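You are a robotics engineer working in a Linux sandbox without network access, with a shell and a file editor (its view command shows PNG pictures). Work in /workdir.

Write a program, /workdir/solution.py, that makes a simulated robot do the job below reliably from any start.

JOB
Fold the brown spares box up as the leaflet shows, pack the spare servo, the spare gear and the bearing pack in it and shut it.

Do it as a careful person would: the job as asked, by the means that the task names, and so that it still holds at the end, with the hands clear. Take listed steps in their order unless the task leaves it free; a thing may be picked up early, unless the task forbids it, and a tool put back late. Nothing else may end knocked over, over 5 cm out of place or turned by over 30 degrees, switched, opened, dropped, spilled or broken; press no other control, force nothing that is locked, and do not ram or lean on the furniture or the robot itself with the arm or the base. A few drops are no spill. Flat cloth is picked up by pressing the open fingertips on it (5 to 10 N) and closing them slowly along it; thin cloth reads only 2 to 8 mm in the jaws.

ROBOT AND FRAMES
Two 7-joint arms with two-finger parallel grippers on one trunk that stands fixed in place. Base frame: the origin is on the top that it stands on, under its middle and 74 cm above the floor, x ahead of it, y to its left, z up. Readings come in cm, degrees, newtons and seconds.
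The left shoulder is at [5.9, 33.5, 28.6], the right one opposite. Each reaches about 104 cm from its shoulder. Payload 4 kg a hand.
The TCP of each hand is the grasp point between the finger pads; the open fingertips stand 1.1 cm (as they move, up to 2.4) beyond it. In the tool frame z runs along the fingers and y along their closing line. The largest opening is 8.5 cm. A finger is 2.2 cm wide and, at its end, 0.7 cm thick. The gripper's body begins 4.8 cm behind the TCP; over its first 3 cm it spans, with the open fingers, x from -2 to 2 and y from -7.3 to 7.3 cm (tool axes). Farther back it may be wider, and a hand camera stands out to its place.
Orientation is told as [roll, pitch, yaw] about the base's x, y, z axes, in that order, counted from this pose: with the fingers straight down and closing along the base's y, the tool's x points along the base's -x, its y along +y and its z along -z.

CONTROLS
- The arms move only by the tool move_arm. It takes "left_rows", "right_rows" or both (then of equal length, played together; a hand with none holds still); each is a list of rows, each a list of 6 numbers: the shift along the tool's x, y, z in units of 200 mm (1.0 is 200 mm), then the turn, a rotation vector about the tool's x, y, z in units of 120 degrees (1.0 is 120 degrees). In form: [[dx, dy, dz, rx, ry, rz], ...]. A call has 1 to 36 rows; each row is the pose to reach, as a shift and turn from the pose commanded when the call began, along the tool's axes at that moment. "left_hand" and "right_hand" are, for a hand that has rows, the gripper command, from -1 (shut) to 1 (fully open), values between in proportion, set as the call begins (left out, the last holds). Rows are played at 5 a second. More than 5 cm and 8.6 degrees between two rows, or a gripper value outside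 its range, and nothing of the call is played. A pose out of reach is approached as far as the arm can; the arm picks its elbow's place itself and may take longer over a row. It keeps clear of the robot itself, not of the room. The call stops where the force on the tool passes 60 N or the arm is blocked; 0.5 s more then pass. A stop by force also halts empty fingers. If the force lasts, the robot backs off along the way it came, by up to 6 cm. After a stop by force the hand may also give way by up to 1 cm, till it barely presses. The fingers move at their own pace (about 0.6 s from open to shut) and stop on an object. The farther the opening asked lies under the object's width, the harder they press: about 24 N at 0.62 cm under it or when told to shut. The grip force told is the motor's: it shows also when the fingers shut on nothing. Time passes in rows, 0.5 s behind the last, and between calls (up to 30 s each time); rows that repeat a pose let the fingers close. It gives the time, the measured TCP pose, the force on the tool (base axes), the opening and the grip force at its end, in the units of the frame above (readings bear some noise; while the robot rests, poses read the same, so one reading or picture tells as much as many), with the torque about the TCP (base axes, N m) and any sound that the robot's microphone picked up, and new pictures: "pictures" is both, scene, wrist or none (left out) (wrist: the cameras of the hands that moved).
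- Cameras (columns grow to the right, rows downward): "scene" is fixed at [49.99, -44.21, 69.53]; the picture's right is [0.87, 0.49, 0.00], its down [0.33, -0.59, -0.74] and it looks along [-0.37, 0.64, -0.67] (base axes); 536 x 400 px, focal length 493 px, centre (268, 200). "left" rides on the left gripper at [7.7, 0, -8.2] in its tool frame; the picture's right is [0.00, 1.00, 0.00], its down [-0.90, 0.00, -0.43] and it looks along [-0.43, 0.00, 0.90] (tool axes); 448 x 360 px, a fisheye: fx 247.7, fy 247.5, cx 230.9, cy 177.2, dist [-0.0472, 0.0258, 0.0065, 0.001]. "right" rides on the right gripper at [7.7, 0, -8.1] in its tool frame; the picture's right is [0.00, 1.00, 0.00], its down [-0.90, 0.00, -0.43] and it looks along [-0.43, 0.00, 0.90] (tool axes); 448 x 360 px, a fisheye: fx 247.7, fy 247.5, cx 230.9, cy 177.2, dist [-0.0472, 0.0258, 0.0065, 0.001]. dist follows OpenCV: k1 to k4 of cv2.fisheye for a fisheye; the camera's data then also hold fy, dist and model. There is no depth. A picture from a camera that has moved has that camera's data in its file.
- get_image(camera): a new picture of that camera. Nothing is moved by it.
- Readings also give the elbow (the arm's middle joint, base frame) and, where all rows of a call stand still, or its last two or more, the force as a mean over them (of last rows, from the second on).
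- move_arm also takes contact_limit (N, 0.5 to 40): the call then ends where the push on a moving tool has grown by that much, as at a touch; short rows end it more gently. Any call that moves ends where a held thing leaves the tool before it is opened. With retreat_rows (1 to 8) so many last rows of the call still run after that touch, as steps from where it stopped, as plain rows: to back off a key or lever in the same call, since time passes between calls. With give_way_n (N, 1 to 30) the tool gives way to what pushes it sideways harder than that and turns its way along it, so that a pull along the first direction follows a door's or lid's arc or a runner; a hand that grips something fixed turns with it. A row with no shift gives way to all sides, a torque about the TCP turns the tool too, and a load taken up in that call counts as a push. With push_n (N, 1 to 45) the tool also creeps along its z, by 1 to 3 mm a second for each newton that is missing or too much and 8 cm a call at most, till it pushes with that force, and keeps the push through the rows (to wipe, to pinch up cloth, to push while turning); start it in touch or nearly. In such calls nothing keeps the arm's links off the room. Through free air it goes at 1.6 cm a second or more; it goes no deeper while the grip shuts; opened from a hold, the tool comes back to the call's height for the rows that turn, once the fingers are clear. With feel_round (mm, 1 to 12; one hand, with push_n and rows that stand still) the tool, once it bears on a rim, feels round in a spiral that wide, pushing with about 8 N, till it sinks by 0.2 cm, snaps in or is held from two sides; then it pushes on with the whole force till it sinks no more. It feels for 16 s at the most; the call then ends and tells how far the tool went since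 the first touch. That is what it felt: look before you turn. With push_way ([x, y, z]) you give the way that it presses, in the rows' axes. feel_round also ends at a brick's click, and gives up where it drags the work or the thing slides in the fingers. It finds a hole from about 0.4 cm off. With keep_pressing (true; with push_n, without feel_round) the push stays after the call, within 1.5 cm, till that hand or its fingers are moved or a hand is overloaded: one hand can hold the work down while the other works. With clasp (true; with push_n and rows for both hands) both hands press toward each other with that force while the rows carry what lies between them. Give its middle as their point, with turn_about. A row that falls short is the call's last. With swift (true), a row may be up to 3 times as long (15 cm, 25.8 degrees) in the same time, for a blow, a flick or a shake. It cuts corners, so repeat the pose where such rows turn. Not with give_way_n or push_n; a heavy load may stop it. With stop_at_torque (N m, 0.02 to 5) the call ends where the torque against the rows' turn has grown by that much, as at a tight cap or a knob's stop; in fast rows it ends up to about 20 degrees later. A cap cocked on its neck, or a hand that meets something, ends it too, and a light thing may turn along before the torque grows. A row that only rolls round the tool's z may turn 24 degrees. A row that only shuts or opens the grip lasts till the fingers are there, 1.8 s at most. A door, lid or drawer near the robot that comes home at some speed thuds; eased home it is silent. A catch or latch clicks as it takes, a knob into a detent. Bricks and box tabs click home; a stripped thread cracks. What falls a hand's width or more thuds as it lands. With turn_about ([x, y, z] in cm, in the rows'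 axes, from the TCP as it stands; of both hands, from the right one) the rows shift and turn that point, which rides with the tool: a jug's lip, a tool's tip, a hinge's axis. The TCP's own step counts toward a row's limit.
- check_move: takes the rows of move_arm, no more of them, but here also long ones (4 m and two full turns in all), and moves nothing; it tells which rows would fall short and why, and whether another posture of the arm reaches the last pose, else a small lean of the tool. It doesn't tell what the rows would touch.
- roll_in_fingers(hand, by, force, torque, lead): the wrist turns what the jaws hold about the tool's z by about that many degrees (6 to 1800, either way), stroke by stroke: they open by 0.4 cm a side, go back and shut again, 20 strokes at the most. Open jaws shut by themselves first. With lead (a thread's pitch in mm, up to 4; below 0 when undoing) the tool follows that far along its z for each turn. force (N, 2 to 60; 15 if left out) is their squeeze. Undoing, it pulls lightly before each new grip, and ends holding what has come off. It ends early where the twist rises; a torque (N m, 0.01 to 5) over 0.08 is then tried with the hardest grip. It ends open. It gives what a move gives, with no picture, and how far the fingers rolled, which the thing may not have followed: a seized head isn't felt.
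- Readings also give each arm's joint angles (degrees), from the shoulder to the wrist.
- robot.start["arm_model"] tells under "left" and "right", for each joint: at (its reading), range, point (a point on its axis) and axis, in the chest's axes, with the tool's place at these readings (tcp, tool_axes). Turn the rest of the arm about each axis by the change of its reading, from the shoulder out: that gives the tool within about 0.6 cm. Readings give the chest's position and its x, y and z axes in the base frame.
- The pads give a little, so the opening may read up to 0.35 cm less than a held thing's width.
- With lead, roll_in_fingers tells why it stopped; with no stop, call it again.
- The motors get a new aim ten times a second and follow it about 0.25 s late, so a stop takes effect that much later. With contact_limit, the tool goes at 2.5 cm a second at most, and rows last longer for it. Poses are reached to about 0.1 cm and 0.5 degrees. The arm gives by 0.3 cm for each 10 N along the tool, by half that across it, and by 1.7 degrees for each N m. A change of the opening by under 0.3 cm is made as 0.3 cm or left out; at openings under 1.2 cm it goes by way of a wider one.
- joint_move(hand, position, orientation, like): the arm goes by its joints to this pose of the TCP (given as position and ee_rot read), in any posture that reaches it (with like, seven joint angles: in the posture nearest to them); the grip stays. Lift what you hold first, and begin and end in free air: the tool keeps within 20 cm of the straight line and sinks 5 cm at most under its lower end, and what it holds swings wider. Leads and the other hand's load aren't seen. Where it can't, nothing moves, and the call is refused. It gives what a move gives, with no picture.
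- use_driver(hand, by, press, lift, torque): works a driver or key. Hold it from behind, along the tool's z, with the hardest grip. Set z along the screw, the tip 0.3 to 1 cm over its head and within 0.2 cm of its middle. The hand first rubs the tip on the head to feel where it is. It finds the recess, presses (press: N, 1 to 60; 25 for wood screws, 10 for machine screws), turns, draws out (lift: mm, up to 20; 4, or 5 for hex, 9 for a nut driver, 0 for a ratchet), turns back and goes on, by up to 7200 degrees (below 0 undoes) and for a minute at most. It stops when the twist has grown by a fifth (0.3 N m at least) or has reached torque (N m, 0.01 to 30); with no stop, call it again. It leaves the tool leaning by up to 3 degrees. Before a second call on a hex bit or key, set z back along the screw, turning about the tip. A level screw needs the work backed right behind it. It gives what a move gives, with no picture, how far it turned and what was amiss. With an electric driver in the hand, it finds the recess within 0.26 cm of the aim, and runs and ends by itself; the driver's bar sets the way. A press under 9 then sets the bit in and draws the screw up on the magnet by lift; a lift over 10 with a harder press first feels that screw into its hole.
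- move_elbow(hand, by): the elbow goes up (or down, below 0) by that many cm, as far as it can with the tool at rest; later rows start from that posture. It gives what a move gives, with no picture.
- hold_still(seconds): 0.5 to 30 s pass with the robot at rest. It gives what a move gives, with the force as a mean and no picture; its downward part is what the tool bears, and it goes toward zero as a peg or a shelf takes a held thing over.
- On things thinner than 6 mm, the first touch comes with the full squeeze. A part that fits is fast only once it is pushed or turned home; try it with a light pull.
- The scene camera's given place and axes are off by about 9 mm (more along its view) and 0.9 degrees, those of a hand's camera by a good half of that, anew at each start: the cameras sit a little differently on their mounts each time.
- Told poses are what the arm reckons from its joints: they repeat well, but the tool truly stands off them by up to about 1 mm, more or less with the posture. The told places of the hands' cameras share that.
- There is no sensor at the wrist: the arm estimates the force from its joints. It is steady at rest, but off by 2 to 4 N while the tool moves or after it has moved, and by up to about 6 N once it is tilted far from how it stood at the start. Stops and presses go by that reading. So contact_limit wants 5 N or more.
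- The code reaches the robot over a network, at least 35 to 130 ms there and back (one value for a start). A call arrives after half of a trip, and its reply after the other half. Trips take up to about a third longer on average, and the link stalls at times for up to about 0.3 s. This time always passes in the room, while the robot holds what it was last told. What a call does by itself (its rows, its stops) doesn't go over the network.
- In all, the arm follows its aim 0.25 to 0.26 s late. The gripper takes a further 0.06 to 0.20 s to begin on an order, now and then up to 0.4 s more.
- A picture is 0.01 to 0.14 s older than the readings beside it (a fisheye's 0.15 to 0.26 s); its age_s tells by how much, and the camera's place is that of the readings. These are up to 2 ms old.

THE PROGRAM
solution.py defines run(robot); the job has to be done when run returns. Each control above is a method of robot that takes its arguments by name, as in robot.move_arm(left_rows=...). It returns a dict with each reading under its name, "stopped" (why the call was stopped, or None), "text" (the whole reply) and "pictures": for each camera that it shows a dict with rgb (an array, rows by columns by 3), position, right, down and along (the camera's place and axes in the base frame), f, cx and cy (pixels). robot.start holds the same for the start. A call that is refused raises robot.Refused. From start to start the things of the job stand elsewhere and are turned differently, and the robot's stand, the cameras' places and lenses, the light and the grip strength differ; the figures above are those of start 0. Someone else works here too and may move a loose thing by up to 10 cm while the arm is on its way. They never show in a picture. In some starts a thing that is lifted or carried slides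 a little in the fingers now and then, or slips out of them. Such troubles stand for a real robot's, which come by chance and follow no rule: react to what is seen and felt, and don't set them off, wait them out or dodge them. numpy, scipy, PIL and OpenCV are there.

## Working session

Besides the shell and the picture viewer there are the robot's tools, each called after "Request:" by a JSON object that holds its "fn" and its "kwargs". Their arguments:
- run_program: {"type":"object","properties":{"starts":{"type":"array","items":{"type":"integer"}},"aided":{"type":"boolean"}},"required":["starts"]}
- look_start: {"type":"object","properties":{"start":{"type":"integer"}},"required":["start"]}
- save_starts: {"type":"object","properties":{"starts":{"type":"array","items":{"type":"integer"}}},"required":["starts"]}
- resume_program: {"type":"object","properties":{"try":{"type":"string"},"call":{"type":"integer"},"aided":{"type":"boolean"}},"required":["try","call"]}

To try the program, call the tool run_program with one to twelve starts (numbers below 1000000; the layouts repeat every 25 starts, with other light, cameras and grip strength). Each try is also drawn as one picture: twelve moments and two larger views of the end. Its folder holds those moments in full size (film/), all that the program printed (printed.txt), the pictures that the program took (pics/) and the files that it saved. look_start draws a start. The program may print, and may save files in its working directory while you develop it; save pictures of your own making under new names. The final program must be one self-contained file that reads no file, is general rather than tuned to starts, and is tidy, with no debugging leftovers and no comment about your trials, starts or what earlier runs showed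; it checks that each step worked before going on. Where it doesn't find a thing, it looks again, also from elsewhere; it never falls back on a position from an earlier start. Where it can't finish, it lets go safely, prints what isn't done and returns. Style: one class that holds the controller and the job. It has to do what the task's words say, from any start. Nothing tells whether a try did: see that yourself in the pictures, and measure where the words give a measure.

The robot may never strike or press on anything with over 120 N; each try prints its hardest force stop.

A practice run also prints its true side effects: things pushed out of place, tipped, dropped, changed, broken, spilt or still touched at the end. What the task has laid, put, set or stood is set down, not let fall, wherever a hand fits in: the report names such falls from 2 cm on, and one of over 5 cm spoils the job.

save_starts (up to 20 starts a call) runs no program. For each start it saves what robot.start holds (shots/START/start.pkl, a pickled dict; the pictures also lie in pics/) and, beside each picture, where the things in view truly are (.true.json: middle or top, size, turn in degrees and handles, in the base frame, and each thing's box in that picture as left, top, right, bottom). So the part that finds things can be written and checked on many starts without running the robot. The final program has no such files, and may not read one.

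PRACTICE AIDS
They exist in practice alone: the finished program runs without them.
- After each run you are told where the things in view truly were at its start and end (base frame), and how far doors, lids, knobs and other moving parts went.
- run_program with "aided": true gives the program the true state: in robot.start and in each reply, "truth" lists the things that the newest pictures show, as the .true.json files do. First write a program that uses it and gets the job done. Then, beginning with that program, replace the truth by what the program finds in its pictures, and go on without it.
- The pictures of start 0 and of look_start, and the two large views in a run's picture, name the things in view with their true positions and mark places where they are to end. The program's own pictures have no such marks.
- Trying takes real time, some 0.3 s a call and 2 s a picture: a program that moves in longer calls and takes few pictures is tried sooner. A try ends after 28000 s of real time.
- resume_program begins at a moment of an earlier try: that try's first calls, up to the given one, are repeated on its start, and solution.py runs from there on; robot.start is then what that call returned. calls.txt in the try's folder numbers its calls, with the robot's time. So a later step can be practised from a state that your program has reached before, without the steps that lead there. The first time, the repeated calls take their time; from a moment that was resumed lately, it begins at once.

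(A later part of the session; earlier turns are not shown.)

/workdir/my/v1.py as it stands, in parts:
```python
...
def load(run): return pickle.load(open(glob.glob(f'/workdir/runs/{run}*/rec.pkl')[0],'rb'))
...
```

Request:
{"fn": "run_program", "kwargs": {"starts": [5000,5026,5053,5081,5109,5136,5164,5191,5218,5245,5274,5298], "aided": false}}

```text
start 5000: the program ran to its end; ended at 1403 s after 822 calls; force stops 0; side effects: none; picture: runs/119_start5000/film.png
truly, at the start (base frame, cm): brown spares box middle [15.9, 13.5, 0.2], turned 9.0 degrees; spare servo middle [16.8, -14.1, 1.0], turned -32.0 degrees; brown spares box inside top [15.9, 13.7, 0.3], turned 9.0 degrees; spare gear middle [4.2, -11.8, 1.0], turned -132.0 degrees; bearing pack middle [17.8, 60.9, 1.1], turned -113.0 degrees; brown spares box right front ear middle [29.4, 5.3, 0.2], turned to -0.0 degrees (shut 90.0, open 0.0); brown spares box right side middle [27.8, 15.4, 0.2], turned to 0.0 degrees (shut 90.0, open 0.0); brown spares box front wall middle [17.5, 3.6, 0.2], turned to -0.0 degrees (shut 90.0, open 0.0); brown spares box wall top middle [17.9, 0.9, 0.2], turned to -0.0 degrees (shut 90.0, open 0.0); brown spares box inner wall middle [18.3, -1.8, 0.2], turned to 0.0 degrees (shut 90.0, open 0.0); brown spares box right back ear middle [26.3, 25.3, 0.2], turned to 0.0 degrees (shut 90.0, open 0.0); brown spares box right lid wing middle [23.7, 34.9, 0.2], turned to 0.0 degrees (shut 90.0, open 0.0); brown spares box back wall middle [14.3, 23.5, 0.2], turned to -0.0 degrees (shut 90.0, open 0.0); brown spares box left front ear middle [5.6, 1.5, 0.2], turned to -0.0 degrees (shut 90.0, open 0.0); brown spares box lid flap middle [11.5, 41.9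, 0.2], turned to 0.0 degrees (shut 90.0, open 0.0); brown spares box left side middle [4.0, 11.7, 0.2], turned to 0.0 degrees (shut 90.0, open 0.0)
truly, at the end (base frame, cm): brown spares box inside top [21.8, -19.4, 0.3], turned -6.0 degrees
truly, parts that move: brown spares box right front ear turns from 90 (shut) to 0 (open) degrees: -0 at the start, -15.5 to 157 on the way, 89.6 at the end; brown spares box right side turns from 90 (shut) to 0 (open) degrees: 0 at the start, 0 to 141.8 on the way, 89.7 at the end; brown spares box front wall turns from 90 (shut) to 0 (open) degrees: -0 at the start, -0 to 91.3 on the way, 89.5 at the end; brown spares box wall top turns from 90 (shut) to 0 (open) degrees: -0 at the start, -1.9 to 89.9 on the way, 85.9 at the end; brown spares box inner wall turns from 90 (shut) to 0 (open) degrees: 0 at the start, 0 to 126.1 on the way, 94.4 at the end; brown spares box right back ear turns from 90 (shut) to 0 (open) degrees: 0 at the start, -15.3 to 156.6 on the way, 89.4 at the end; brown spares box right lid wing turns from 90 (shut) to 0 (open) degrees: 0 at the start, 0 to 158.8 on the way, 94.2 at the end; brown spares box back wall turns from 90 (shut) to 0 (open) degrees: -0 at the start, -0.4 to 90.6 on the way, 87.5 at the end
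The box is folded, packed and shut.

start 5026: the program ran to its end; ended at 1550 s after 838 calls; force stops 0; side effects: none; picture: runs/119_start5026/film.png
truly, at the start (base frame, cm): brown spares box middle [15.4, -15.1, 0.2], turned 167.0 degrees; spare servo middle [4.7, 15.0, 1.0], turned 163.0 degrees; brown spares box inside top [15.4, -15.2, 0.3], turned 167.0 degrees; spare gear middle [18.8, 12.7, 1.0], turned 46.0 degrees; bearing pack middle [18.5, -58.9, 1.1], turned -152.0 degrees; box leaflet middle [46.6, -17.8, 13.3], turned -85.0 degrees; brown spares box left front ear middle [29.4, -7.7, 0.2], turned to -0.0 degrees (shut 90.0, open 0.0); brown spares box left lid wing middle [21.8, -36.9, 0.2], turned to 0.0 degrees (shut 90.0, open 0.0); brown spares box left side middle [27.2, -17.7, 0.2], turned to 0.0 degrees (shut 90.0, open 0.0); brown spares box left back ear middle [25.0, -27.5, 0.2], turned to 0.0 degrees (shut 90.0, open 0.0)
truly, at the end (base frame, cm): brown spares box inside top [30.4, 18.0, 0.3], turned -11.0 degrees; box leaflet middle [46.6, -17.8, 13.3], turned -85.0 degrees
truly, parts that move: brown spares box left front ear turns from 90 (shut) to 0 (open) degrees: -0 at the start, -5.6 to 155.5 on the way, 89.6 at the end; brown spares box left lid wing turns from 90 (shut) to 0 (open) degrees: 0 at the start, 0 to 156.6 on the way, 93 at the end; brown spares box left side turns from 90 (shut) to 0 (open) degrees: 0 at the start, 0 to 137.2 on the way, 89.6 at the end; brown spares box left back ear turns from 90 (shut) to 0 (open) degrees: 0 at the start, -5.6 to 154 on the way, 89.4 at the end; brown spares box right front ear turns from 90 (shut) to 0 (open) degrees: -0 at the start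, -12.9 to 161 on the way, 89.6 at the end; brown spares box inner wall turns from 90 (shut) to 0 (open) degrees: 0 at the start, 0 to 125.2 on the way, 93.9 at the end; brown spares box wall top turns from 90 (shut) to 0 (open) degrees: -0 at the start, -2 to 89.9 on the way, 86.3 at the end; brown spares box front wall turns from 90 (shut) to 0 (open) degrees: -0 at the start, -0.1 to 91.5 on the way, 89.5 at the end
The box is folded, packed and shut.

start 5053: the program ran to its end; ended at 1357 s after 782 calls; force stops 0; side effects: none; picture: runs/119_start5053/film.png
truly, at the start (base frame, cm): brown spares box middle [16.5, 6.3, 0.2], turned -8.0 degrees; spare servo middle [6.4, -21.7, 1.0], turned -10.0 degrees; brown spares box inside top [16.6, 6.5, 0.3], turned -8.0 degrees; spare gear middle [18.0, -19.4, 1.0], turned -59.0 degrees; bearing pack middle [18.7, 55.1, 1.1], turned -132.0 degrees; brown spares box right front ear middle [27.0, -5.5, 0.2], turned to -0.0 degrees (shut 90.0, open 0.0); brown spares box right side middle [28.5, 4.6, 0.2], turned to 0.0 degrees (shut 90.0, open 0.0); brown spares box right back ear middle [29.8, 14.5, 0.2], turned to 0.0 degrees (shut 90.0, open 0.0); brown spares box right lid wing middle [30.2, 24.5, 0.2], turned to 0.0 degrees (shut 90.0, open 0.0); brown spares box front wall middle [15.1, -3.7, 0.2], turned to -0.0 degrees (shut 90.0, open 0.0); brown spares box wall top middle [14.7, -6.4, 0.2], turned to -0.0 degrees (shut 90.0, open 0.0); brown spares box inner wall middle [14.4, -9.1, 0.2], turned to 0.0 degrees (shut 90.0, open 0.0); brown spares box lid flap middle [20.5, 34.7, 0.2], turned to 0.0 degrees (shut 90.0, open 0.0); brown spares box back wall middle [17.9, 16.3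, 0.2], turned to -0.0 degrees (shut 90.0, open 0.0); brown spares box lid middle [19.3, 25.7, 0.2], turned to 0.0 degrees (shut 90.0, open 0.0)
truly, at the end (base frame, cm): 
truly, parts that move: brown spares box right front ear turns from 90 (shut) to 0 (open) degrees: -0 at the start, -10.9 to 161.2 on the way, 89.6 at the end; brown spares box right side turns from 90 (shut) to 0 (open) degrees: 0 at the start, 0 to 139.7 on the way, 89.6 at the end; brown spares box right back ear turns from 90 (shut) to 0 (open) degrees: 0 at the start, -10.8 to 159.7 on the way, 89.4 at the end; brown spares box right lid wing turns from 90 (shut) to 0 (open) degrees: 0 at the start, 0 to 161.1 on the way, 95.6 at the end; brown spares box front wall turns from 90 (shut) to 0 (open) degrees: -0 at the start, -0.4 to 91 on the way, 89.5 at the end; brown spares box wall top turns from 90 (shut) to 0 (open) degrees: -0 at the start, -1.5 to 89.9 on the way, 86 at the end; brown spares box inner wall turns from 90 (shut) to 0 (open) degrees: 0 at the start, 0 to 125.3 on the way, 94 at the end; brown spares box lid flap turns from 90 (shut) to 0 (open) degrees: 0 at the start, 0 to 96.1 on the way, 84 at the end
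The box is folded, packed and shut.

start 5081: the program ran to its end; ended at 1478 s after 774 calls; force stops 0; side effects: none; picture: runs/119_start5081/film.png
truly, at the start (base frame, cm): brown spares box middle [8.8, -17.6, 0.2], turned 168.0 degrees; spare servo middle [24.5, 16.8, 1.0], turned 75.0 degrees; brown spares box inside top [8.8, -17.8, 0.3], turned 168.0 degrees; spare gear middle [7.3, 9.0, 1.0], turned -72.0 degrees; bearing pack middle [21.6, -44.3, 1.1], turned -123.0 degrees; box leaflet middle [43.7, -11.5, 13.3], turned -75.0 degrees; brown spares box left front ear middle [22.8, -10.2, 0.2], turned to -0.0 degrees (shut 90.0, open 0.0); brown spares box left side middle [20.6, -20.2, 0.2], turned to 0.0 degrees (shut 90.0, open 0.0); brown spares box left lid wing middle [15.4, -39.5, 0.2], turned to 0.0 degrees (shut 90.0, open 0.0)
truly, at the end (base frame, cm): brown spares box inside top [24.6, 22.7, 0.3], turned -57.0 degrees; box leaflet middle [43.7, -11.5, 13.3], turned -75.0 degrees
truly, parts that move: brown spares box left front ear turns from 90 (shut) to 0 (open) degrees: -0 at the start, -17.5 to 159.8 on the way, 89.6 at the end; brown spares box left side turns from 90 (shut) to 0 (open) degrees: 0 at the start, 0 to 142.3 on the way, 89.6 at the end; brown spares box left lid wing turns from 90 (shut) to 0 (open) degrees: 0 at the start, 0 to 159.5 on the way, 94.7 at the end; brown spares box inner wall turns from 90 (shut) to 0 (open) degrees: 0 at the start, 0 to 125.9 on the way, 95.5 at the end; brown spares box wall top turns from 90 (shut) to 0 (open) degrees: -0 at the start, -2 to 90 on the way, 84.9 at the end; brown spares box front wall turns from 90 (shut) to 0 (open) degrees: -0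 at the start, -0 to 91.1 on the way, 89.5 at the end; brown spares box right front ear turns from 90 (shut) to 0 (open) degrees: -0 at the start, -14.5 to 156.6 on the way, 89.6 at the end; brown spares box right side turns from 90 (shut) to 0 (open) degrees: 0 at the start, 0 to 141.5 on the way, 89.6 at the end
The box is folded, packed and shut.

start 5109: the program ran to its end; ended at 1207 s after 663 calls; force stops 0; side effects: none; picture: runs/119_start5109/film.png
truly, at the start (base frame, cm): brown spares box middle [26.1, -26.3, 0.2], turned -20.0 degrees; spare servo middle [26.2, -51.5, 1.0], turned 91.0 degrees; brown spares box inside top [26.2, -26.2, 0.3], turned -20.0 degrees; spare gear middle [21.9, -61.0, 1.0], turned 47.0 degrees; bearing pack middle [9.0, 15.2, 1.1], turned -118.0 degrees; brown spares box right lid wing middle [43.2, -11.3, 0.2], turned to 0.0 degrees (shut 90.0, open 0.0); brown spares box lid middle [32.7, -7.8, 0.2], turned to 0.0 degrees (shut 90.0, open 0.0); brown spares box right back ear middle [40.8, -20.9, 0.2], turned to 0.0 degrees (shut 90.0, open 0.0); brown spares box lid flap middle [35.8, 0.7, 0.2], turned to 0.0 degrees (shut 90.0, open 0.0); brown spares box back wall middle [29.5, -16.8, 0.2], turned to -0.0 degrees (shut 90.0, open 0.0); brown spares box right side middle [37.5, -30.4, 0.2], turned to 0.0 degrees (shut 90.0, open 0.0); brown spares box left lid wing middle [22.4, -3.8, 0.2], turned to 0.0 degrees (shut 90.0, open 0.0); brown spares box right front ear middle [34.0, -40.0, 0.2], turned to -0.0 degrees (shut 90.0, open 0.0); brown spares box left back ear middle [18.1, -12.8, 0.2], turned to 0.0 degrees (shut 90.0, open 0.0); brown spares box left side middle [14.7, -22.3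, 0.2], turned to 0.0 degrees (shut 90.0, open 0.0); brown spares box inner wall middle [20.9, -40.9, 0.2], turned to 0.0 degrees (shut 90.0, open 0.0)
truly, at the end (base frame, cm): 
truly, parts that move: brown spares box right lid wing turns from 90 (shut) to 0 (open) degrees: 0 at the start, 0 to 160.3 on the way, 95.3 at the end; brown spares box lid turns from 90 (shut) to 0 (open) degrees: 0 at the start, -0.3 to 94.7 on the way, 94.7 at the end; brown spares box right back ear turns from 90 (shut) to 0 (open) degrees: 0 at the start, -14.5 to 157.1 on the way, 89.4 at the end; brown spares box lid flap turns from 90 (shut) to 0 (open) degrees: 0 at the start, 0 to 99.5 on the way, 84.8 at the end; brown spares box back wall turns from 90 (shut) to 0 (open) degrees: -0 at the start, -0.1 to 90.6 on the way, 87.5 at the end; brown spares box right side turns from 90 (shut) to 0 (open) degrees: 0 at the start, 0 to 141.5 on the way, 89.7 at the end; brown spares box left lid wing turns from 90 (shut) to 0 (open) degrees: 0 at the start, 0 to 158.7 on the way, 94.3 at the end; brown spares box right front ear turns from 90 (shut) to 0 (open) degrees: -0 at the start, -14.5 to 157.4 on the way, 89.6 at the end
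The box is folded, packed and shut.

start 5136: the program ran to its end; ended at 1361 s after 790 calls; force stops 0; side effects: none; picture: runs/119_start5136/film.png
truly, at the start (base frame, cm): brown spares box middle [8.7, 15.9, 0.2], turned -171.0 degrees; spare servo middle [32.0, 42.5, 1.0], turned 50.0 degrees; brown spares box inside top [8.7, 15.7, 0.3], turned -171.0 degrees; spare gear middle [22.0, 40.2, 1.0], turned 1.0 degrees; bearing pack middle [13.0, -21.7, 1.1], turned 163.0 degrees; box leaflet middle [43.5, 1.6, 13.3], turned -103.0 degrees; brown spares box left lid wing middle [22.7, -2.1, 0.2], turned to 0.0 degrees (shut 90.0, open 0.0); brown spares box left back ear middle [22.1, 7.8, 0.2], turned to 0.0 degrees (shut 90.0, open 0.0); brown spares box left side middle [20.6, 17.7, 0.2], turned to 0.0 degrees (shut 90.0, open 0.0); brown spares box lid middle [11.7, -3.5, 0.2], turned to 0.0 degrees (shut 90.0, open 0.0); brown spares box back wall middle [10.2, 5.9, 0.2], turned to -0.0 degrees (shut 90.0, open 0.0); brown spares box lid flap middle [13.1, -12.5, 0.2], turned to 0.0 degrees (shut 90.0, open 0.0); brown spares box left front ear middle [19.0, 27.8, 0.2], turned to -0.0 degrees (shut 90.0, open 0.0)
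truly, at the end (base frame, cm): brown spares box middle [26.8, 31.2, 0.2], turned -21.0 degrees; brown spares box inside top [26.9, 31.3, 0.3], turned -21.0 degrees; box leaflet middle [43.5, 1.6, 13.3], turned -103.0 degrees
truly, parts that move: brown spares box left lid wing turns from 90 (shut) to 0 (open) degrees: 0 at the start, 0 to 155.6 on the way, 92.1 at the end; brown spares box left back ear turns from 90 (shut) to 0 (open) degrees: 0 at the start, -8 to 154 on the way, 89.4 at the end; brown spares box left side turns from 90 (shut) to 0 (open) degrees: 0 at the start, 0 to 138.4 on the way, 89.6 at the end; brown spares box lid turns from 90 (shut) to 0 (open) degrees: 0 at the start, -0.2 to 94.8 on the way, 94.7 at the end; brown spares box back wall turns from 90 (shut) to 0 (open) degrees: -0 at the start, -0.2 to 90.5 on the way, 87.5 at the end; brown spares box lid flap turns from 90 (shut) to 0 (open) degrees: 0 at the start, 0 to 99.1 on the way, 84.4 at the end; brown spares box left front ear turns from 90 (shut) to 0 (open) degrees: -0 at the start, -8 to 159.3 on the way, 89.6 at the end; brown spares box inner wall turns from 90 (shut) to 0 (open) degrees: 0 at the start, 0 to 124.5 on the way, 93.6 at the end
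The box is folded, packed and shut.

start 5164: the program ran to its end; ended at 1194 s after 696 calls; force stops 0; side effects: none; picture: runs/119_start5164/film.png
truly, at the start (base frame, cm): brown spares box middle [26.5, 35.7, 0.2], turned 123.0 degrees; spare servo middle [47.8, 50.7, 1.0], turned 21.0 degrees; brown spares box inside top [26.4, 35.6, 0.3], turned 123.0 degrees; spare gear middle [25.0, 57.5, 1.0], turned -45.0 degrees; bearing pack middle [3.2, -9.8, 1.1], turned 153.0 degrees; box leaflet middle [31.8, 1.8, 13.3], turned -149.0 degrees; brown spares box inner wall middle [39.6, 44.1, 0.2], turned to 0.0 degrees (shut 90.0, open 0.0); brown spares box wall top middle [37.3, 42.6, 0.2], turned to -0.0 degrees (shut 90.0, open 0.0); brown spares box front wall middle [35.0, 41.1, 0.2], turned to -0.0 degrees (shut 90.0, open 0.0); brown spares box left back ear middle [24.6, 20.2, 0.2], turned to 0.0 degrees (shut 90.0, open 0.0); brown spares box right front ear middle [28.7, 51.4, 0.2], turned to -0.0 degrees (shut 90.0, open 0.0); brown spares box left side middle [33.0, 25.6, 0.2], turned to 0.0 degrees (shut 90.0, open 0.0); brown spares box left front ear middle [41.7, 31.1, 0.2], turned to -0.0 degrees (shut 90.0, open 0.0); brown spares box left lid wing middle [15.7, 15.7, 0.2], turned to 0.0 degrees (shut 90.0, open 0.0); brown spares box right side middle [20.0, 45.9, 0.2], turned to 0.0 degrees (shut 90.0, open 0.0); brown spares box back wall middle [18.1, 30.3, 0.2], turned to -0.0 degrees (shut 90.0, open 0.0)
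truly, at the end (base frame, cm): brown spares box inside top [27.0, 28.0, 0.3], turned -42.0 degrees; box leaflet middle [31.8, 1.8, 13.3], turned -149.0 degrees; brown spares box right side middle [34.0, 21.3, 2.6], turned to 89.6 degrees (shut 90.0, open 0.0); brown spares box wall top middle [21.9, 22.4, 5.0], turned to 87.0 degrees (shut 90.0, open 0.0); brown spares box right lid wing middle [33.9, 22.1, 2.9], turned to 94.5 degrees (shut 90.0, open 0.0)
truly, parts that move: brown spares box inner wall turns from 90 (shut) to 0 (open) degrees: 0 at the start, 0 to 124.7 on the way, 92.3 at the end; brown spares box wall top turns from 90 (shut) to 0 (open) degrees: -0 at the start, -2.1 to 90.8 on the way, 87 at the end; brown spares box front wall turns from 90 (shut) to 0 (open) degrees: -0 at the start, -0.4 to 91.4 on the way, 89.4 at the end; brown spares box left back ear turns from 90 (shut) to 0 (open) degrees: 0 at the start, -12.5 to 152.9 on the way, 89.4 at the end; brown spares box right front ear turns from 90 (shut) to 0 (open) degrees: -0 at the start, -10.7 to 153.8 on the way, 89.6 at the end; brown spares box left side turns from 90 (shut) to 0 (open) degrees: 0 at the start, 0 to 140.5 on the way, 89.6 at the end; brown spares box left front ear turns from 90 (shut) to 0 (open) degrees: -0 at the start, -12.5 to 159.6 on the way, 89.6 at the end; brown spares box left lid wing turns from 90 (shut) to 0 (open) degrees: 0 at the start, 0 to 158.6 on the way, 94.2 at the end
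The box is folded, packed and shut.

start 5191: the program ran to its end; ended at 1280 s after 757 calls; force stops 0; side effects: none; picture: runs/119_start5191/film.png
truly, at the start (base frame, cm): brown spares box middle [27.2, 38.5, 0.2], turned 151.0 degrees; spare servo middle [31.5, 63.1, 1.0], turned 170.0 degrees; brown spares box inside top [27.1, 38.4, 0.3], turned 151.0 degrees; spare gear middle [46.9, 57.7, 1.0], turned -30.0 degrees; bearing pack middle [12.6, 7.8, 1.1], turned 143.0 degrees; box leaflet middle [31.6, -3.4, 13.3], turned -150.0 degrees; brown spares box inner wall middle [34.8, 52.0, 0.2], turned to 0.0 degrees (shut 90.0, open 0.0); brown spares box wall top middle [33.5, 49.7, 0.2], turned to -0.0 degrees (shut 90.0, open 0.0); brown spares box left front ear middle [42.7, 41.6, 0.2], turned to -0.0 degrees (shut 90.0, open 0.0); brown spares box front wall middle [32.1, 47.3, 0.2], turned to -0.0 degrees (shut 90.0, open 0.0); brown spares box left side middle [37.7, 32.6, 0.2], turned to 0.0 degrees (shut 90.0, open 0.0); brown spares box left lid wing middle [27.1, 15.7, 0.2], turned to 0.0 degrees (shut 90.0, open 0.0); brown spares box right front ear middle [21.7, 53.3, 0.2], turned to -0.0 degrees (shut 90.0, open 0.0); brown spares box left back ear middle [32.8, 23.9, 0.2], turned to 0.0 degrees (shut 90.0, open 0.0); brown spares box right side middle [16.7, 44.4, 0.2], turned to 0.0 degrees (shut 90.0, open 0.0); brown spares box back wall middle [22.3, 29.7, 0.2], turned to -0.0 degrees (shut 90.0, open 0.0)
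truly, at the end (base frame, cm): brown spares box inside top [28.1, 24.8, 0.3], turned -45.0 degrees; box leaflet middle [31.6, -3.4, 13.3], turned -150.0 degrees; brown spares box right side middle [34.8, 17.9, 2.6], turned to 89.6 degrees (shut 90.0, open 0.0); brown spares box wall top middle [22.8, 19.5, 5.0], turned to 85.4 degrees (shut 90.0, open 0.0); brown spares box right lid wing middle [34.8, 18.6, 2.8], turned to 92.9 degrees (shut 90.0, open 0.0); brown spares box front wall middle [22.6, 19.2, 2.6], turned to 89.4 degrees (shut 90.0, open 0.0); brown spares box inner wall middle [23.0, 19.7, 2.6], turned to 94.2 degrees (shut 90.0, open 0.0); brown spares box lid flap middle [23.4, 20.0, 2.4], turned to 84.5 degrees (shut 90.0, open 0.0)
truly, parts that move: brown spares box inner wall turns from 90 (shut) to 0 (open) degrees: 0 at the start, 0 to 125.2 on the way, 94.2 at the end; brown spares box wall top turns from 90 (shut) to 0 (open) degrees: -0 at the start, -1.1 to 90 on the way, 85.4 at the end; brown spares box left front ear turns from 90 (shut) to 0 (open) degrees: -0 at the start, -5.8 to 159 on the way, 89.6 at the end; brown spares box front wall turns from 90 (shut) to 0 (open) degrees: -0 at the start, -0 to 91.9 on the way, 89.4 at the end; brown spares box left side turns from 90 (shut) to 0 (open) degrees: 0 at the start, 0 to 137.7 on the way, 89.6 at the end; brown spares box left lid wing turns from 90 (shut) to 0 (open) degrees: 0 at the start, 0 to 158.6 on the way, 94.1 at the end; brown spares box right front ear turns from 90 (shut) to 0 (open) degrees: -0 at the start, -8.9 to 156.1 on the way, 89.6 at the end; brown spares box left back ear turns from 90 (shut) to 0 (open) degrees: 0 at the start, -5.7 to 153.9 on the way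, 89.5 at the end
The box is folded, packed and shut.

start 5218: the program ran to its end; ended at 1366 s after 785 calls; force stops 0; side effects: none; picture: runs/119_start5218/film.png
truly, at the start (base frame, cm): brown spares box middle [17.4, -12.8, 0.2], turned 167.0 degrees; spare servo middle [9.2, 10.8, 1.0], turned 89.0 degrees; brown spares box inside top [17.4, -12.9, 0.3], turned 167.0 degrees; spare gear middle [14.6, 21.1, 1.0], turned 44.0 degrees; bearing pack middle [18.1, -49.3, 1.1], turned -10.0 degrees; box leaflet middle [44.3, -25.4, 13.3], turned -98.0 degrees; brown spares box left front ear middle [31.5, -5.5, 0.2], turned to -0.0 degrees (shut 90.0, open 0.0); brown spares box left side middle [29.2, -15.5, 0.2], turned to 0.0 degrees (shut 90.0, open 0.0); brown spares box front wall middle [19.7, -3.0, 0.2], turned to -0.0 degrees (shut 90.0, open 0.0); brown spares box wall top middle [20.3, -0.3, 0.2], turned to -0.0 degrees (shut 90.0, open 0.0); brown spares box inner wall middle [20.9, 2.3, 0.2], turned to 0.0 degrees (shut 90.0, open 0.0); brown spares box left back ear middle [26.9, -25.3, 0.2], turned to 0.0 degrees (shut 90.0, open 0.0); brown spares box left lid wing middle [23.7, -34.7, 0.2], turned to 0.0 degrees (shut 90.0, open 0.0); brown spares box back wall middle [15.1, -22.6, 0.2], turned to -0.0 degrees (shut 90.0, open 0.0); brown spares box right front ear middle [8.0, -0.1, 0.2], turned to -0.0 degrees (shut 90.0, open 0.0)
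truly, at the end (base frame, cm): brown spares box inside top [41.5, 29.1, 0.3], turned 167.0 degrees; box leaflet middle [44.3, -25.4, 13.3], turned -98.0 degrees
truly, parts that move: brown spares box left front ear turns from 90 (shut) to 0 (open) degrees: -0 at the start, -12.1 to 157.7 on the way, 89.6 at the end; brown spares box left side turns from 90 (shut) to 0 (open) degrees: 0 at the start, 0 to 140.3 on the way, 90 at the end; brown spares box front wall turns from 90 (shut) to 0 (open) degrees: -0 at the start, -0.1 to 90.9 on the way, 89.5 at the end; brown spares box wall top turns from 90 (shut) to 0 (open) degrees: -0 at the start, -0 to 91.1 on the way, 87.7 at the end; brown spares box inner wall turns from 90 (shut) to 0 (open) degrees: 0 at the start, -1 to 123.5 on the way, 92.6 at the end; brown spares box left back ear turns from 90 (shut) to 0 (open) degrees: 0 at the start, -12.1 to 156.6 on the way, 89.4 at the end; brown spares box left lid wing turns from 90 (shut) to 0 (open) degrees: 0 at the start, 0 to 158.7 on the way, 95 at the end; brown spares box back wall turns from 90 (shut) to 0 (open) degrees: -0 at the start, -0.2 to 90.6 on the way, 87.5 at the end
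The box is folded, packed and shut.

start 5245: the program ran to its end; ended at 1494 s after 859 calls; force stops 0; side effects: spare servo was dropped, not set down; spare servo was let fall 6 cm into its place; picture: runs/119_start5245/film.png
truly, at the start (base frame, cm): brown spares box middle [12.4, -15.0, 0.2], turned 177.0 degrees; spare servo middle [15.4, 21.7, 1.0], turned 127.0 degrees; brown spares box inside top [12.4, -15.1, 0.3], turned 177.0 degrees; spare gear middle [1.0, 9.4, 1.0], turned 35.0 degrees; bearing pack middle [16.9, -56.8, 1.1], turned 1.0 degrees; box leaflet middle [41.5, -22.0, 13.3], turned -103.0 degrees; brown spares box left front ear middle [25.0, -5.4, 0.2], turned to -0.0 degrees (shut 90.0, open 0.0); brown spares box left side middle [24.5, -15.6, 0.2], turned to 0.0 degrees (shut 90.0, open 0.0); brown spares box left lid wing middle [22.3, -35.5, 0.2], turned to 0.0 degrees (shut 90.0, open 0.0); brown spares box left back ear middle [23.9, -25.6, 0.2], turned to 0.0 degrees (shut 90.0, open 0.0)
truly, at the end (base frame, cm): brown spares box middle [33.6, 30.5, 0.2], turned 177.0 degrees; spare servo middle [62.0, 22.2, 1.0], turned 139.0 degrees; brown spares box inside top [33.6, 30.4, 0.3], turned 177.0 degrees; spare gear middle [2.0, -54.1, 1.0], turned -144.0 degrees; bearing pack middle [16.9, -56.8, 1.1], turned 1.0 degrees
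truly, parts that move: brown spares box left front ear turns from 90 (shut) to 0 (open) degrees: -0 at the start, -9.9 to 158.3 on the way, 89.6 at the end; brown spares box left side turns from 90 (shut) to 0 (open) degrees: 0 at the start, 0 to 139.3 on the way, 89.8 at the end; brown spares box left lid wing turns from 90 (shut) to 0 (open) degrees: 0 at the start, 0 to 157.6 on the way, 94.4 at the end; brown spares box left back ear turns from 90 (shut) to 0 (open) degrees: 0 at the start, -9.9 to 158.1 on the way, 93.2 at the end; brown spares box inner wall turns from 90 (shut) to 0 (open) degrees: 0 at the start, -0.3 to 125.1 on the way, 89.9 at the end; brown spares box wall top turns from 90 (shut) to 0 (open) degrees: -0 at the start, -0 to 91 on the way, 89.2 at the end; brown spares box front wall turns from 90 (shut) to 0 (open) degrees: -0 at the start, -0 to 91.3 on the way, 89.4 at the end; brown spares box right front ear turns from 90 (shut) to 0 (open) degrees: -0 at the start, -4.5 to 153.4 on the way, 89.6 at the end
Stopped: the spare servo was not found.  Not done: fold the lid, pack the spare servo, pack the spare gear, pack the bearing pack.

start 5274: the program ran to its end; ended at 1379 s after 741 calls; force stops 0; side effects: none; picture: runs/119_start5274/film.png
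truly, at the start (base frame, cm): brown spares box middle [21.9, -30.2, 0.2], turned 3.0 degrees; spare servo middle [31.6, -60.2, 1.0], turned 152.0 degrees; brown spares box inside top [21.9, -30.0, 0.3], turned 3.0 degrees; spare gear middle [13.2, -70.6, 1.0], turned -74.0 degrees; bearing pack middle [6.4, 11.5, 1.1], turned 105.0 degrees; brown spares box right front ear middle [34.5, -39.9, 0.2], turned to -0.0 degrees (shut 90.0, open 0.0); brown spares box inner wall middle [22.7, -45.7, 0.2], turned to 0.0 degrees (shut 90.0, open 0.0); brown spares box wall top middle [22.5, -43.0, 0.2], turned to -0.0 degrees (shut 90.0, open 0.0); brown spares box front wall middle [22.4, -40.3, 0.2], turned to -0.0 degrees (shut 90.0, open 0.0); brown spares box right side middle [34.0, -29.6, 0.2], turned to 0.0 degrees (shut 90.0, open 0.0); brown spares box left front ear middle [10.4, -41.0, 0.2], turned to -0.0 degrees (shut 90.0, open 0.0); brown spares box left side middle [9.9, -30.8, 0.2], turned to 0.0 degrees (shut 90.0, open 0.0); brown spares box right back ear middle [33.5, -19.6, 0.2], turned to 0.0 degrees (shut 90.0, open 0.0); brown spares box back wall middle [21.5, -20.1, 0.2], turned to -0.0 degrees (shut 90.0, open 0.0); brown spares box right lid wing middle [32.0, -9.8, 0.2], turned to 0.0 degrees (shut 90.0, open 0.0); brown spares box left back ear middle [9.4, -20.8, 0.2], turned to 0.0 degrees (shut 90.0, open 0.0)
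truly, at the end (base frame, cm): brown spares box inside top [28.2, 23.8, 0.3], turned -177.0 degrees
truly, parts that move: brown spares box right front ear turns from 90 (shut) to 0 (open) degrees: -0 at the start, -13.8 to 157.5 on the way, 89.6 at the end; brown spares box inner wall turns from 90 (shut) to 0 (open) degrees: 0 at the start, 0 to 125.6 on the way, 95.5 at the end; brown spares box wall top turns from 90 (shut) to 0 (open) degrees: -0 at the start, -2.1 to 89.8 on the way, 84.7 at the end; brown spares box front wall turns from 90 (shut) to 0 (open) degrees: -0 at the start, -0.3 to 91.3 on the way, 89.5 at the end; brown spares box right side turns from 90 (shut) to 0 (open) degrees: 0 at the start, 0 to 141.1 on the way, 89.6 at the end; brown spares box left front ear turns from 90 (shut) to 0 (open) degrees: -0 at the start, -10.8 to 159.9 on the way, 89.6 at the end; brown spares box left side turns from 90 (shut) to 0 (open) degrees: 0 at the start, 0 to 139.7 on the way, 89.9 at the end; brown spares box right back ear turns from 90 (shut) to 0 (open) degrees: 0 at the start, -13.8 to 157.5 on the way, 89.5 at the end
The box is folded, packed and shut.

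start 5298: the program ran to its end; ended at 1429 s after 817 calls; force stops 0; side effects: none; picture: runs/119_start5298/film.png
truly, at the start (base frame, cm): brown spares box middle [10.7, 16.8, 0.2], turned -165.0 degrees; spare servo middle [17.4, 42.6, 1.0], turned 40.0 degrees; brown spares box inside top [10.8, 16.7, 0.3], turned -165.0 degrees; spare gear middle [15.3, 54.2, 1.0], turned 120.0 degrees; bearing pack middle [25.0, -17.1, 1.1], turned 173.0 degrees; box leaflet middle [41.9, 5.5, 13.3], turned -88.0 degrees; brown spares box left lid wing middle [26.7, 0.6, 0.2], turned to 0.0 degrees (shut 90.0, open 0.0); brown spares box left back ear middle [25.0, 10.4, 0.2], turned to 0.0 degrees (shut 90.0, open 0.0); brown spares box left side middle [22.4, 20.0, 0.2], turned to 0.0 degrees (shut 90.0, open 0.0); brown spares box lid middle [15.9, -2.1, 0.2], turned to 0.0 degrees (shut 90.0, open 0.0); brown spares box back wall middle [13.4, 7.1, 0.2], turned to -0.0 degrees (shut 90.0, open 0.0); brown spares box lid flap middle [18.4, -10.9, 0.2], turned to 0.0 degrees (shut 90.0, open 0.0); brown spares box left front ear middle [19.6, 29.9, 0.2], turned to -0.0 degrees (shut 90.0, open 0.0)
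truly, at the end (base frame, cm): brown spares box inside top [22.8, -25.4, 0.3], turned -135.0 degrees; box leaflet middle [41.9, 5.5, 13.3], turned -88.0 degrees
truly, parts that move: brown spares box left lid wing turns from 90 (shut) to 0 (open) degrees: 0 at the start, 0 to 159.4 on the way, 94.6 at the end; brown spares box left back ear turns from 90 (shut) to 0 (open) degrees: 0 at the start, -11.1 to 157.7 on the way, 89.5 at the end; brown spares box left side turns from 90 (shut) to 0 (open) degrees: 0 at the start, 0 to 139.9 on the way, 89.6 at the end; brown spares box lid turns from 90 (shut) to 0 (open) degrees: 0 at the start, -0.3 to 94.7 on the way, 94.7 at the end; brown spares box back wall turns from 90 (shut) to 0 (open) degrees: -0 at the start, -0.2 to 90.6 on the way, 87.5 at the end; brown spares box lid flap turns from 90 (shut) to 0 (open) degrees: 0 at the start, 0 to 99.3 on the way, 84.3 at the end; brown spares box left front ear turns from 90 (shut) to 0 (open) degrees: -0 at the start, -11.1 to 157.7 on the way, 89.6 at the end; brown spares box right lid wing turns from 90 (shut) to 0 (open) degrees: 0 at the start, 0 to 154.6 on the way, 91.8 at the end
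The box is folded, packed and shut.
```

View /workdir/runs/119_start5245/film.png

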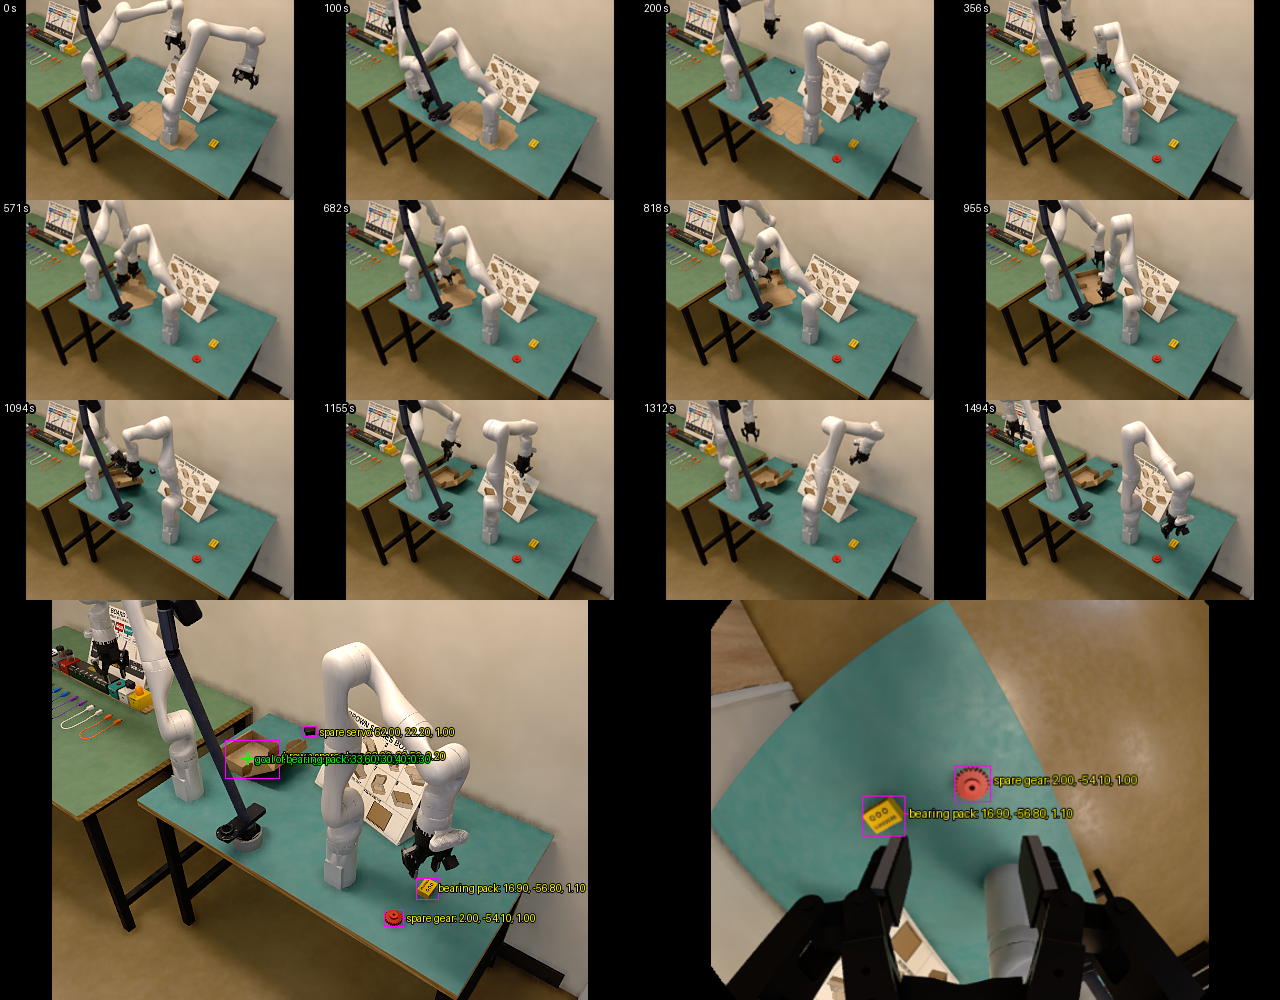

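```bash
cd /workdir; cat src/e_see.py; ls runs/119_start5245/pics/*.png | tail -50 | xargs -n1 basename | tr '\n' ' '; grep -v "move_arm$" runs/119_start5245/calls.txt | tail -5 | cut -c1-150
```

```text
    # ----------------------------------------------------------------------------------- seeing
    def robot_balls(self):
        return [np.concatenate(part) for part in zip(post_balls(), *map(self.standing_balls, HANDS))]

    def shoot(self, cameras=CAMERAS):
        """Pictures with the arms at rest, each with where the robot's parts were."""
        self.wait(0.5)
        balls = self.robot_balls()
        return [(camera, self.robot.get_image(camera=camera)["pictures"][camera], balls) for camera in cameras]

    def views_of(self, shots):
        return [make_view(camera, picture, self.gains[camera], self.mounts[camera], balls)
                for camera, picture, balls in shots]

    def peek(self, hand, spot, height, earlier):
        """Take a hand's camera over a spot, turned unlike the earlier times, which it adds to."""
        stroke = view_stroke(height)
        pose = np.array([spot[0], spot[1], 0.0])
        places, turns = self.placed(pose, stroke, slice(None))
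        cost = self.reach_costs(hand, pose, stroke)[0]
        cost += shortfall(self.loose_gap(hand_balls(places[:, 0], turns[:, 0])), 4.0, 2.0)
        for turn in earlier:
            cost += 6.0 * np.maximum(turns[:, 0, :, 0] @ turn[:, 0], 0.0)
        best = np.argmin(cost)
        if cost[best] == np.inf:
            return []
        earlier.append(turns[best, 0])
        try:
            self.go(hand, places[best, 0], turns[best, 0])
        except Unfinished:
            return []
        return self.shoot([hand])

    def lookouts(self, spot):
        """Pictures from one high place after another, those near a spot first."""
        spots = GROUND[::22, ::22].reshape(-1, 3)
        spots = spots[inside(self.table, spots) > 0]
        for place in spots[np.argsort(np.linalg.norm(spots[:, :2] - spot[:2], axis=-1))]:
            for hand in sorted(HANDS, key=lambda hand: abs(np.linalg.norm(place - SHOULDER[hand]) - 50.0)):
                shots = self.peek(hand, place, 30.0, [])
                if shots:
                    yield shots
                    break

    def survey(self):
        """Find the table, the leaflet, the blank and the items from high up."""
        shots = [(camera, picture, self.robot_balls()) for camera, picture in self.robot.start["pictures"].items()]
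        for hand in HANDS:
            self.follow(hand, [self.position[hand] + 6.0 * Z, self.perch(hand)[0]])
        shots += self.shoot(HANDS)
        for twist in (0.0, 50.0, -50.0):
            for hand in HANDS:
                self.take_posture(hand, *self.perch(hand, twist))
            shots += self.shoot()
            for camera in CAMERAS:
                self.gains[camera] = colour_gains([picture for name, picture, _ in shots if name == camera])
            views = self.views_of(shots)
            if self.map_room(views):
                break
        else:
            raise Unfinished("the table was not seen")
        self.pose = locate_box(views, self.table, {}).pose
        more = self.lookouts(self.pose)
        while not self.calibrate(views):
            shots = next(more, None)
            if shots is None:
                raise Unfinished("the blank was not found")
            views += self.views_of(shots)
            self.pose = locate_box(views, self.table, {}).pose
        self.map_room(views)                    # once more, now that the cameras' errors are known
        for name in ITEMS:
            if not self.see_item(name, views):
                self.seek_item(name)

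    def map_room(self, views):
        """Note where the table, the walls and the leaflet are.  Returns whether the views show the table."""
        table = find_table(views)
        if table is None:
            return False
        walls = find_walls(views, table)
        self.table, self.room = table, room_distances(find_leaflet(views, table, walls), walls)
        return True

    def calibrate(self, views):
        """Fit the flat blank together with the errors of the cameras' mounts.  Returns whether that worked."""
        for view in views:
            if view.camera == "scene":
                aim_mount(view, self.pose)
        fit = fit_box(views, self.pose, {}, {}, tune=True)
        if is_sound(fit):
            self.pose = fit.pose
            self.mounts.update({view.camera: view.mount for view in views})
        for view in views:
            view.mount = self.mounts[view.camera]
        return is_sound(fit)

    def study_blank(self):
        """Look at the flat blank closely from several sides, to know both hand cameras well."""
        shots = []
        for hand in HANDS:
            earlier = []
            for spot, height in (((0, -8, 0), 16.0), ((0, 14, 0), 18.0), ((0, 2, 0), 22.0)):
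                shots += self.peek(hand, to_world(self.pose, spot), height, earlier)
        shots += self.shoot(["scene"])
        self.calibrate(self.views_of(shots))

    def see_item(self, name, views, sought=False):
        """Note where the views show an item; one that is sought may have tumbled.  Returns whether they show it."""
        found, old = list(sightings(views, name, self.table)), self.items.get(name)
        if sought and not found:
            found = list(sightings(views, name, self.table, tumbled=True))
        if not found:
            return False
        near = [(pose, doubt) for pose, doubt in found if old is not None and np.linalg.norm(pose[:2] - old[:2]) < 12.0]
        pose, doubt = min(near or found, key=lambda sighting: sighting[1])
        if old is None or sought or doubt < 0.25 or np.linalg.norm(pose[:2] - old[:2]) > 1.0 + 3.0 * doubt:
            yaw = 0.0 if old is None else old[2]
            pose[2] = 0.0 if name == "spare gear" else yaw + wrap(2 * (pose[2] - yaw)) / 2
            self.items[name] = pose
        return True

    def seek_item(self, name):
        """Look for an item from other places."""
        for shots in self.lookouts(self.items.get(name, np.zeros(3))):
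            if self.see_item(name, self.views_of(shots), sought=True):
                return
        raise Unfinished(f"the {name} was not found")

    def close_shots(self, name):
        """Pictures of a crease from above, one from either side of it."""
        _, crease, outward, _ = PANELS[name]
        shots = []
        for offset in (-6.0, 6.0):
            spot = to_world(self.pose, on_panel(self.angles, name, *crease) + offset * outward)
            hands = sorted(HANDS, key=lambda hand: np.linalg.norm(spot - self.position[hand]))
            tries = (self.peek(hand, spot, height, []) for height in (17.0, 28.0) for hand in hands)
            shots += next(filter(None, tries), [])
        return shots + self.shoot(["scene"])

    def look(self, step=None, likely=True, shots=None):
        """Bring the box's pose up to date and, after a step that is likely to have worked or not, its creases.

        Returns whether the arms could stay where they are for that.
        """
        guesses = [{**self.angles, **OUTCOME[step]}, self.angles][::1 if likely else -1] if step else [self.angles]
        names = list(ENOUGH.get(step, ()))
        views, more = self.views_of(shots or self.shoot()), self.lookouts(self.pose)
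        for peeks in range(5):
            for searching in (False, True):
                fit = read_box(views, guesses, names, self.pose, self.table if searching else None)
                if is_sound(fit):
                    self.pose, self.angles = fit.pose, fit.angles
                    for name in ITEMS:
                        self.see_item(name, views)
                    return not peeks
            views = views[-3:] + self.views_of(next(more, []))
        raise Unfinished("the box was lost from sight")
625_left.png 626_right.png 627_scene.png 642_left.png 643_right.png 644_scene.png 650_left.png 651_right.png 652_scene.png 660_left.png 661_right.png 662_scene.png 667_left.png 683_left.png 684_right.png 685_scene.png 690_left.png 694_left.png 698_left.png 707_right.png 714_left.png 718_left.png 724_left.png 738_left.png 739_right.png 740_scene.png 748_left.png 753_left.png 759_left.png 765_left.png 771_left.png 777_left.png 783_right.png 790_right.png 795_left.png 800_right.png 805_left.png 816_left.png 828_right.png 837_right.png 844_left.png 850_right.png 856_left.png 863_left.png 874_right.png 879_right.png 883_right.png 888_right.png 893_right.png 897_right.png 849 1482.6 s move_elbow
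852 1487.1 s hold_still
853 1487.2 s get_image
856 1492.3 s hold_still
857 1492.4 s get_image
```

```bash
cd /workdir && python - <<'F'
import cv2,numpy as np,json,glob
d='runs/119_start5245/pics/'
names='660_left 661_right 667_left 683_left 684_right 690_left 694_left 698_left 707_right 714_left 718_left 724_left 738_left 748_left 753_left 759_left'.split()
ims=[]
for n in names:
    i=cv2.resize(cv2.imread(d+n+'.png'),(300,241)); j=json.load(open(d+n+'.json'))
    cv2.putText(i,n+' '+str(np.round(j['position']).astype(int).tolist()),(2,14),0,0.45,(0,0,255),2); ims.append(i)
cv2.imwrite('my/m.png',np.vstack([np.hstack(ims[k:k+4]) for k in range(0,16,4)]))
F
sed -n 625,660p runs/119_start5245/calls.txt | awk '{printf "%s:%s:%s ", $1,$2,$4}'; echo; sed -n '/^def sightings/,/^def [a-z_]*(/p' src/b_vision.py | head -90
```

```text
625:1119.7:get_image 626:1119.8:get_image 627:1127.9:move_arm 628:1129.4:move_elbow 629:1130.2:move_arm 630:1131.4:hold_still 631:1131.5:get_image 632:1132.8:move_arm 633:1134.6:move_arm 634:1136.4:move_arm 635:1137.5:move_arm 636:1138.9:move_elbow 637:1139.6:move_arm 638:1142.8:move_arm 639:1143.7:move_arm 640:1147.4:move_arm 641:1148.3:move_elbow 642:1149.2:move_arm 643:1151.0:move_arm 644:1152.4:move_arm 645:1153.5:move_arm 646:1154.6:hold_still 647:1154.7:get_image 648:1154.9:get_image 649:1155.0:get_image 650:1156.3:move_elbow 651:1158.3:move_arm 652:1159.1:move_arm 653:1160.3:hold_still 654:1160.4:get_image 655:1161.9:move_arm 656:1162.7:move_arm 657:1163.8:hold_still 658:1164.0:get_image 659:1166.1:move_arm 660:1166.9:move_arm 
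def sightings(views, name, table, tumbled=False):
    """The poses in which the views show an item, each with how good it is in cm.

    An item that has tumbled may lie any way up or partly under the robot, and the servo may show no label.
    """
    directions, corners = heading(np.arange(0.0, 360.0, 15.0))[:, :2], item_corners(name, tumbled)
    footprint, height = np.ptp(corners[:, :2], axis=0).prod(), corners[:, 2].max()
    plain = tumbled and name == "spare servo"
    for view in views:
        colour = view.colours[name] | (view.colours["grey"] & plain)
        mask = cv2.morphologyEx(colour.astype(np.uint8), cv2.MORPH_CLOSE, np.ones((3, 3), np.uint8))
        shrouded = cv2.dilate(view.hidden.astype(np.uint8), np.ones((5, 5), np.uint8))
        for contour in cv2.findContours(mask, cv2.RETR_EXTERNAL, cv2.CHAIN_APPROX_NONE)[0]:
            pixels = contour[:, 0].astype(float)
            top = unproject(view, pixels, height)
            distance = np.linalg.norm(top.mean(0) - view.position)
            area = cv2.contourArea(cv2.convexHull(top[:, :2].astype(np.float32))) / footprint
            cut = pixels.min() < 1 or (pixels > view.size - 2).any()
            covered = sample(shrouded, pixels).mean() > 0.2 + 0.25 * tumbled
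            astray = distance > 2.6 * (view.position[2] - 1.0) or inside(table, top.mean(0)) < 0
            if cut or covered or astray or not 0.4 < area < 3.0:
                continue
            blob = cv2.drawContours(np.zeros_like(mask), [contour], 0, 1, -1)
            if plain:
                ring = (cv2.dilate(blob, np.ones((7, 7), np.uint8)) > blob) & ~view.hidden
                if (view.colours["table"] | view.colours["card"])[ring].mean() < 0.7 or colour[blob > 0].mean() < 0.7:
                    continue
            elif view.vivid[name][(blob > 0) & colour].mean() < 0.35:
                continue
            extent = (pixels @ directions.T).max(0)
            bounded = sample(shrouded, pixels[(pixels @ directions.T).argmax(0)]) < 0.5
            scale = view.focal[0] / distance

            def errors(values):
                beyond = (project(view, to_world(values[:3], corners)) @ directions.T).max(0) + values[3] - extent
                return np.append(np.where(bounded | (beyond < 0), 1.0, 0.1) * beyond, values[3])

            result = min((least_squares(errors, [*top.mean(0)[:2], yaw, 0.0], x_scale=[1, 1, 20, 1], max_nfev=15)
                          for yaw in range(0, 360 if plain else 180, 60)), key=lambda r: r.cost)
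            misfit = np.sqrt(np.mean(result.fun ** 2))
            doubt = (misfit + (1.5 if view.camera == "scene" else 0.8)) / scale / max(bounded.mean(), 0.1)
            if doubt < 0.8 if tumbled else misfit < 0.7 + 0.12 * scale:
                yield result.x[:3], doubt
```

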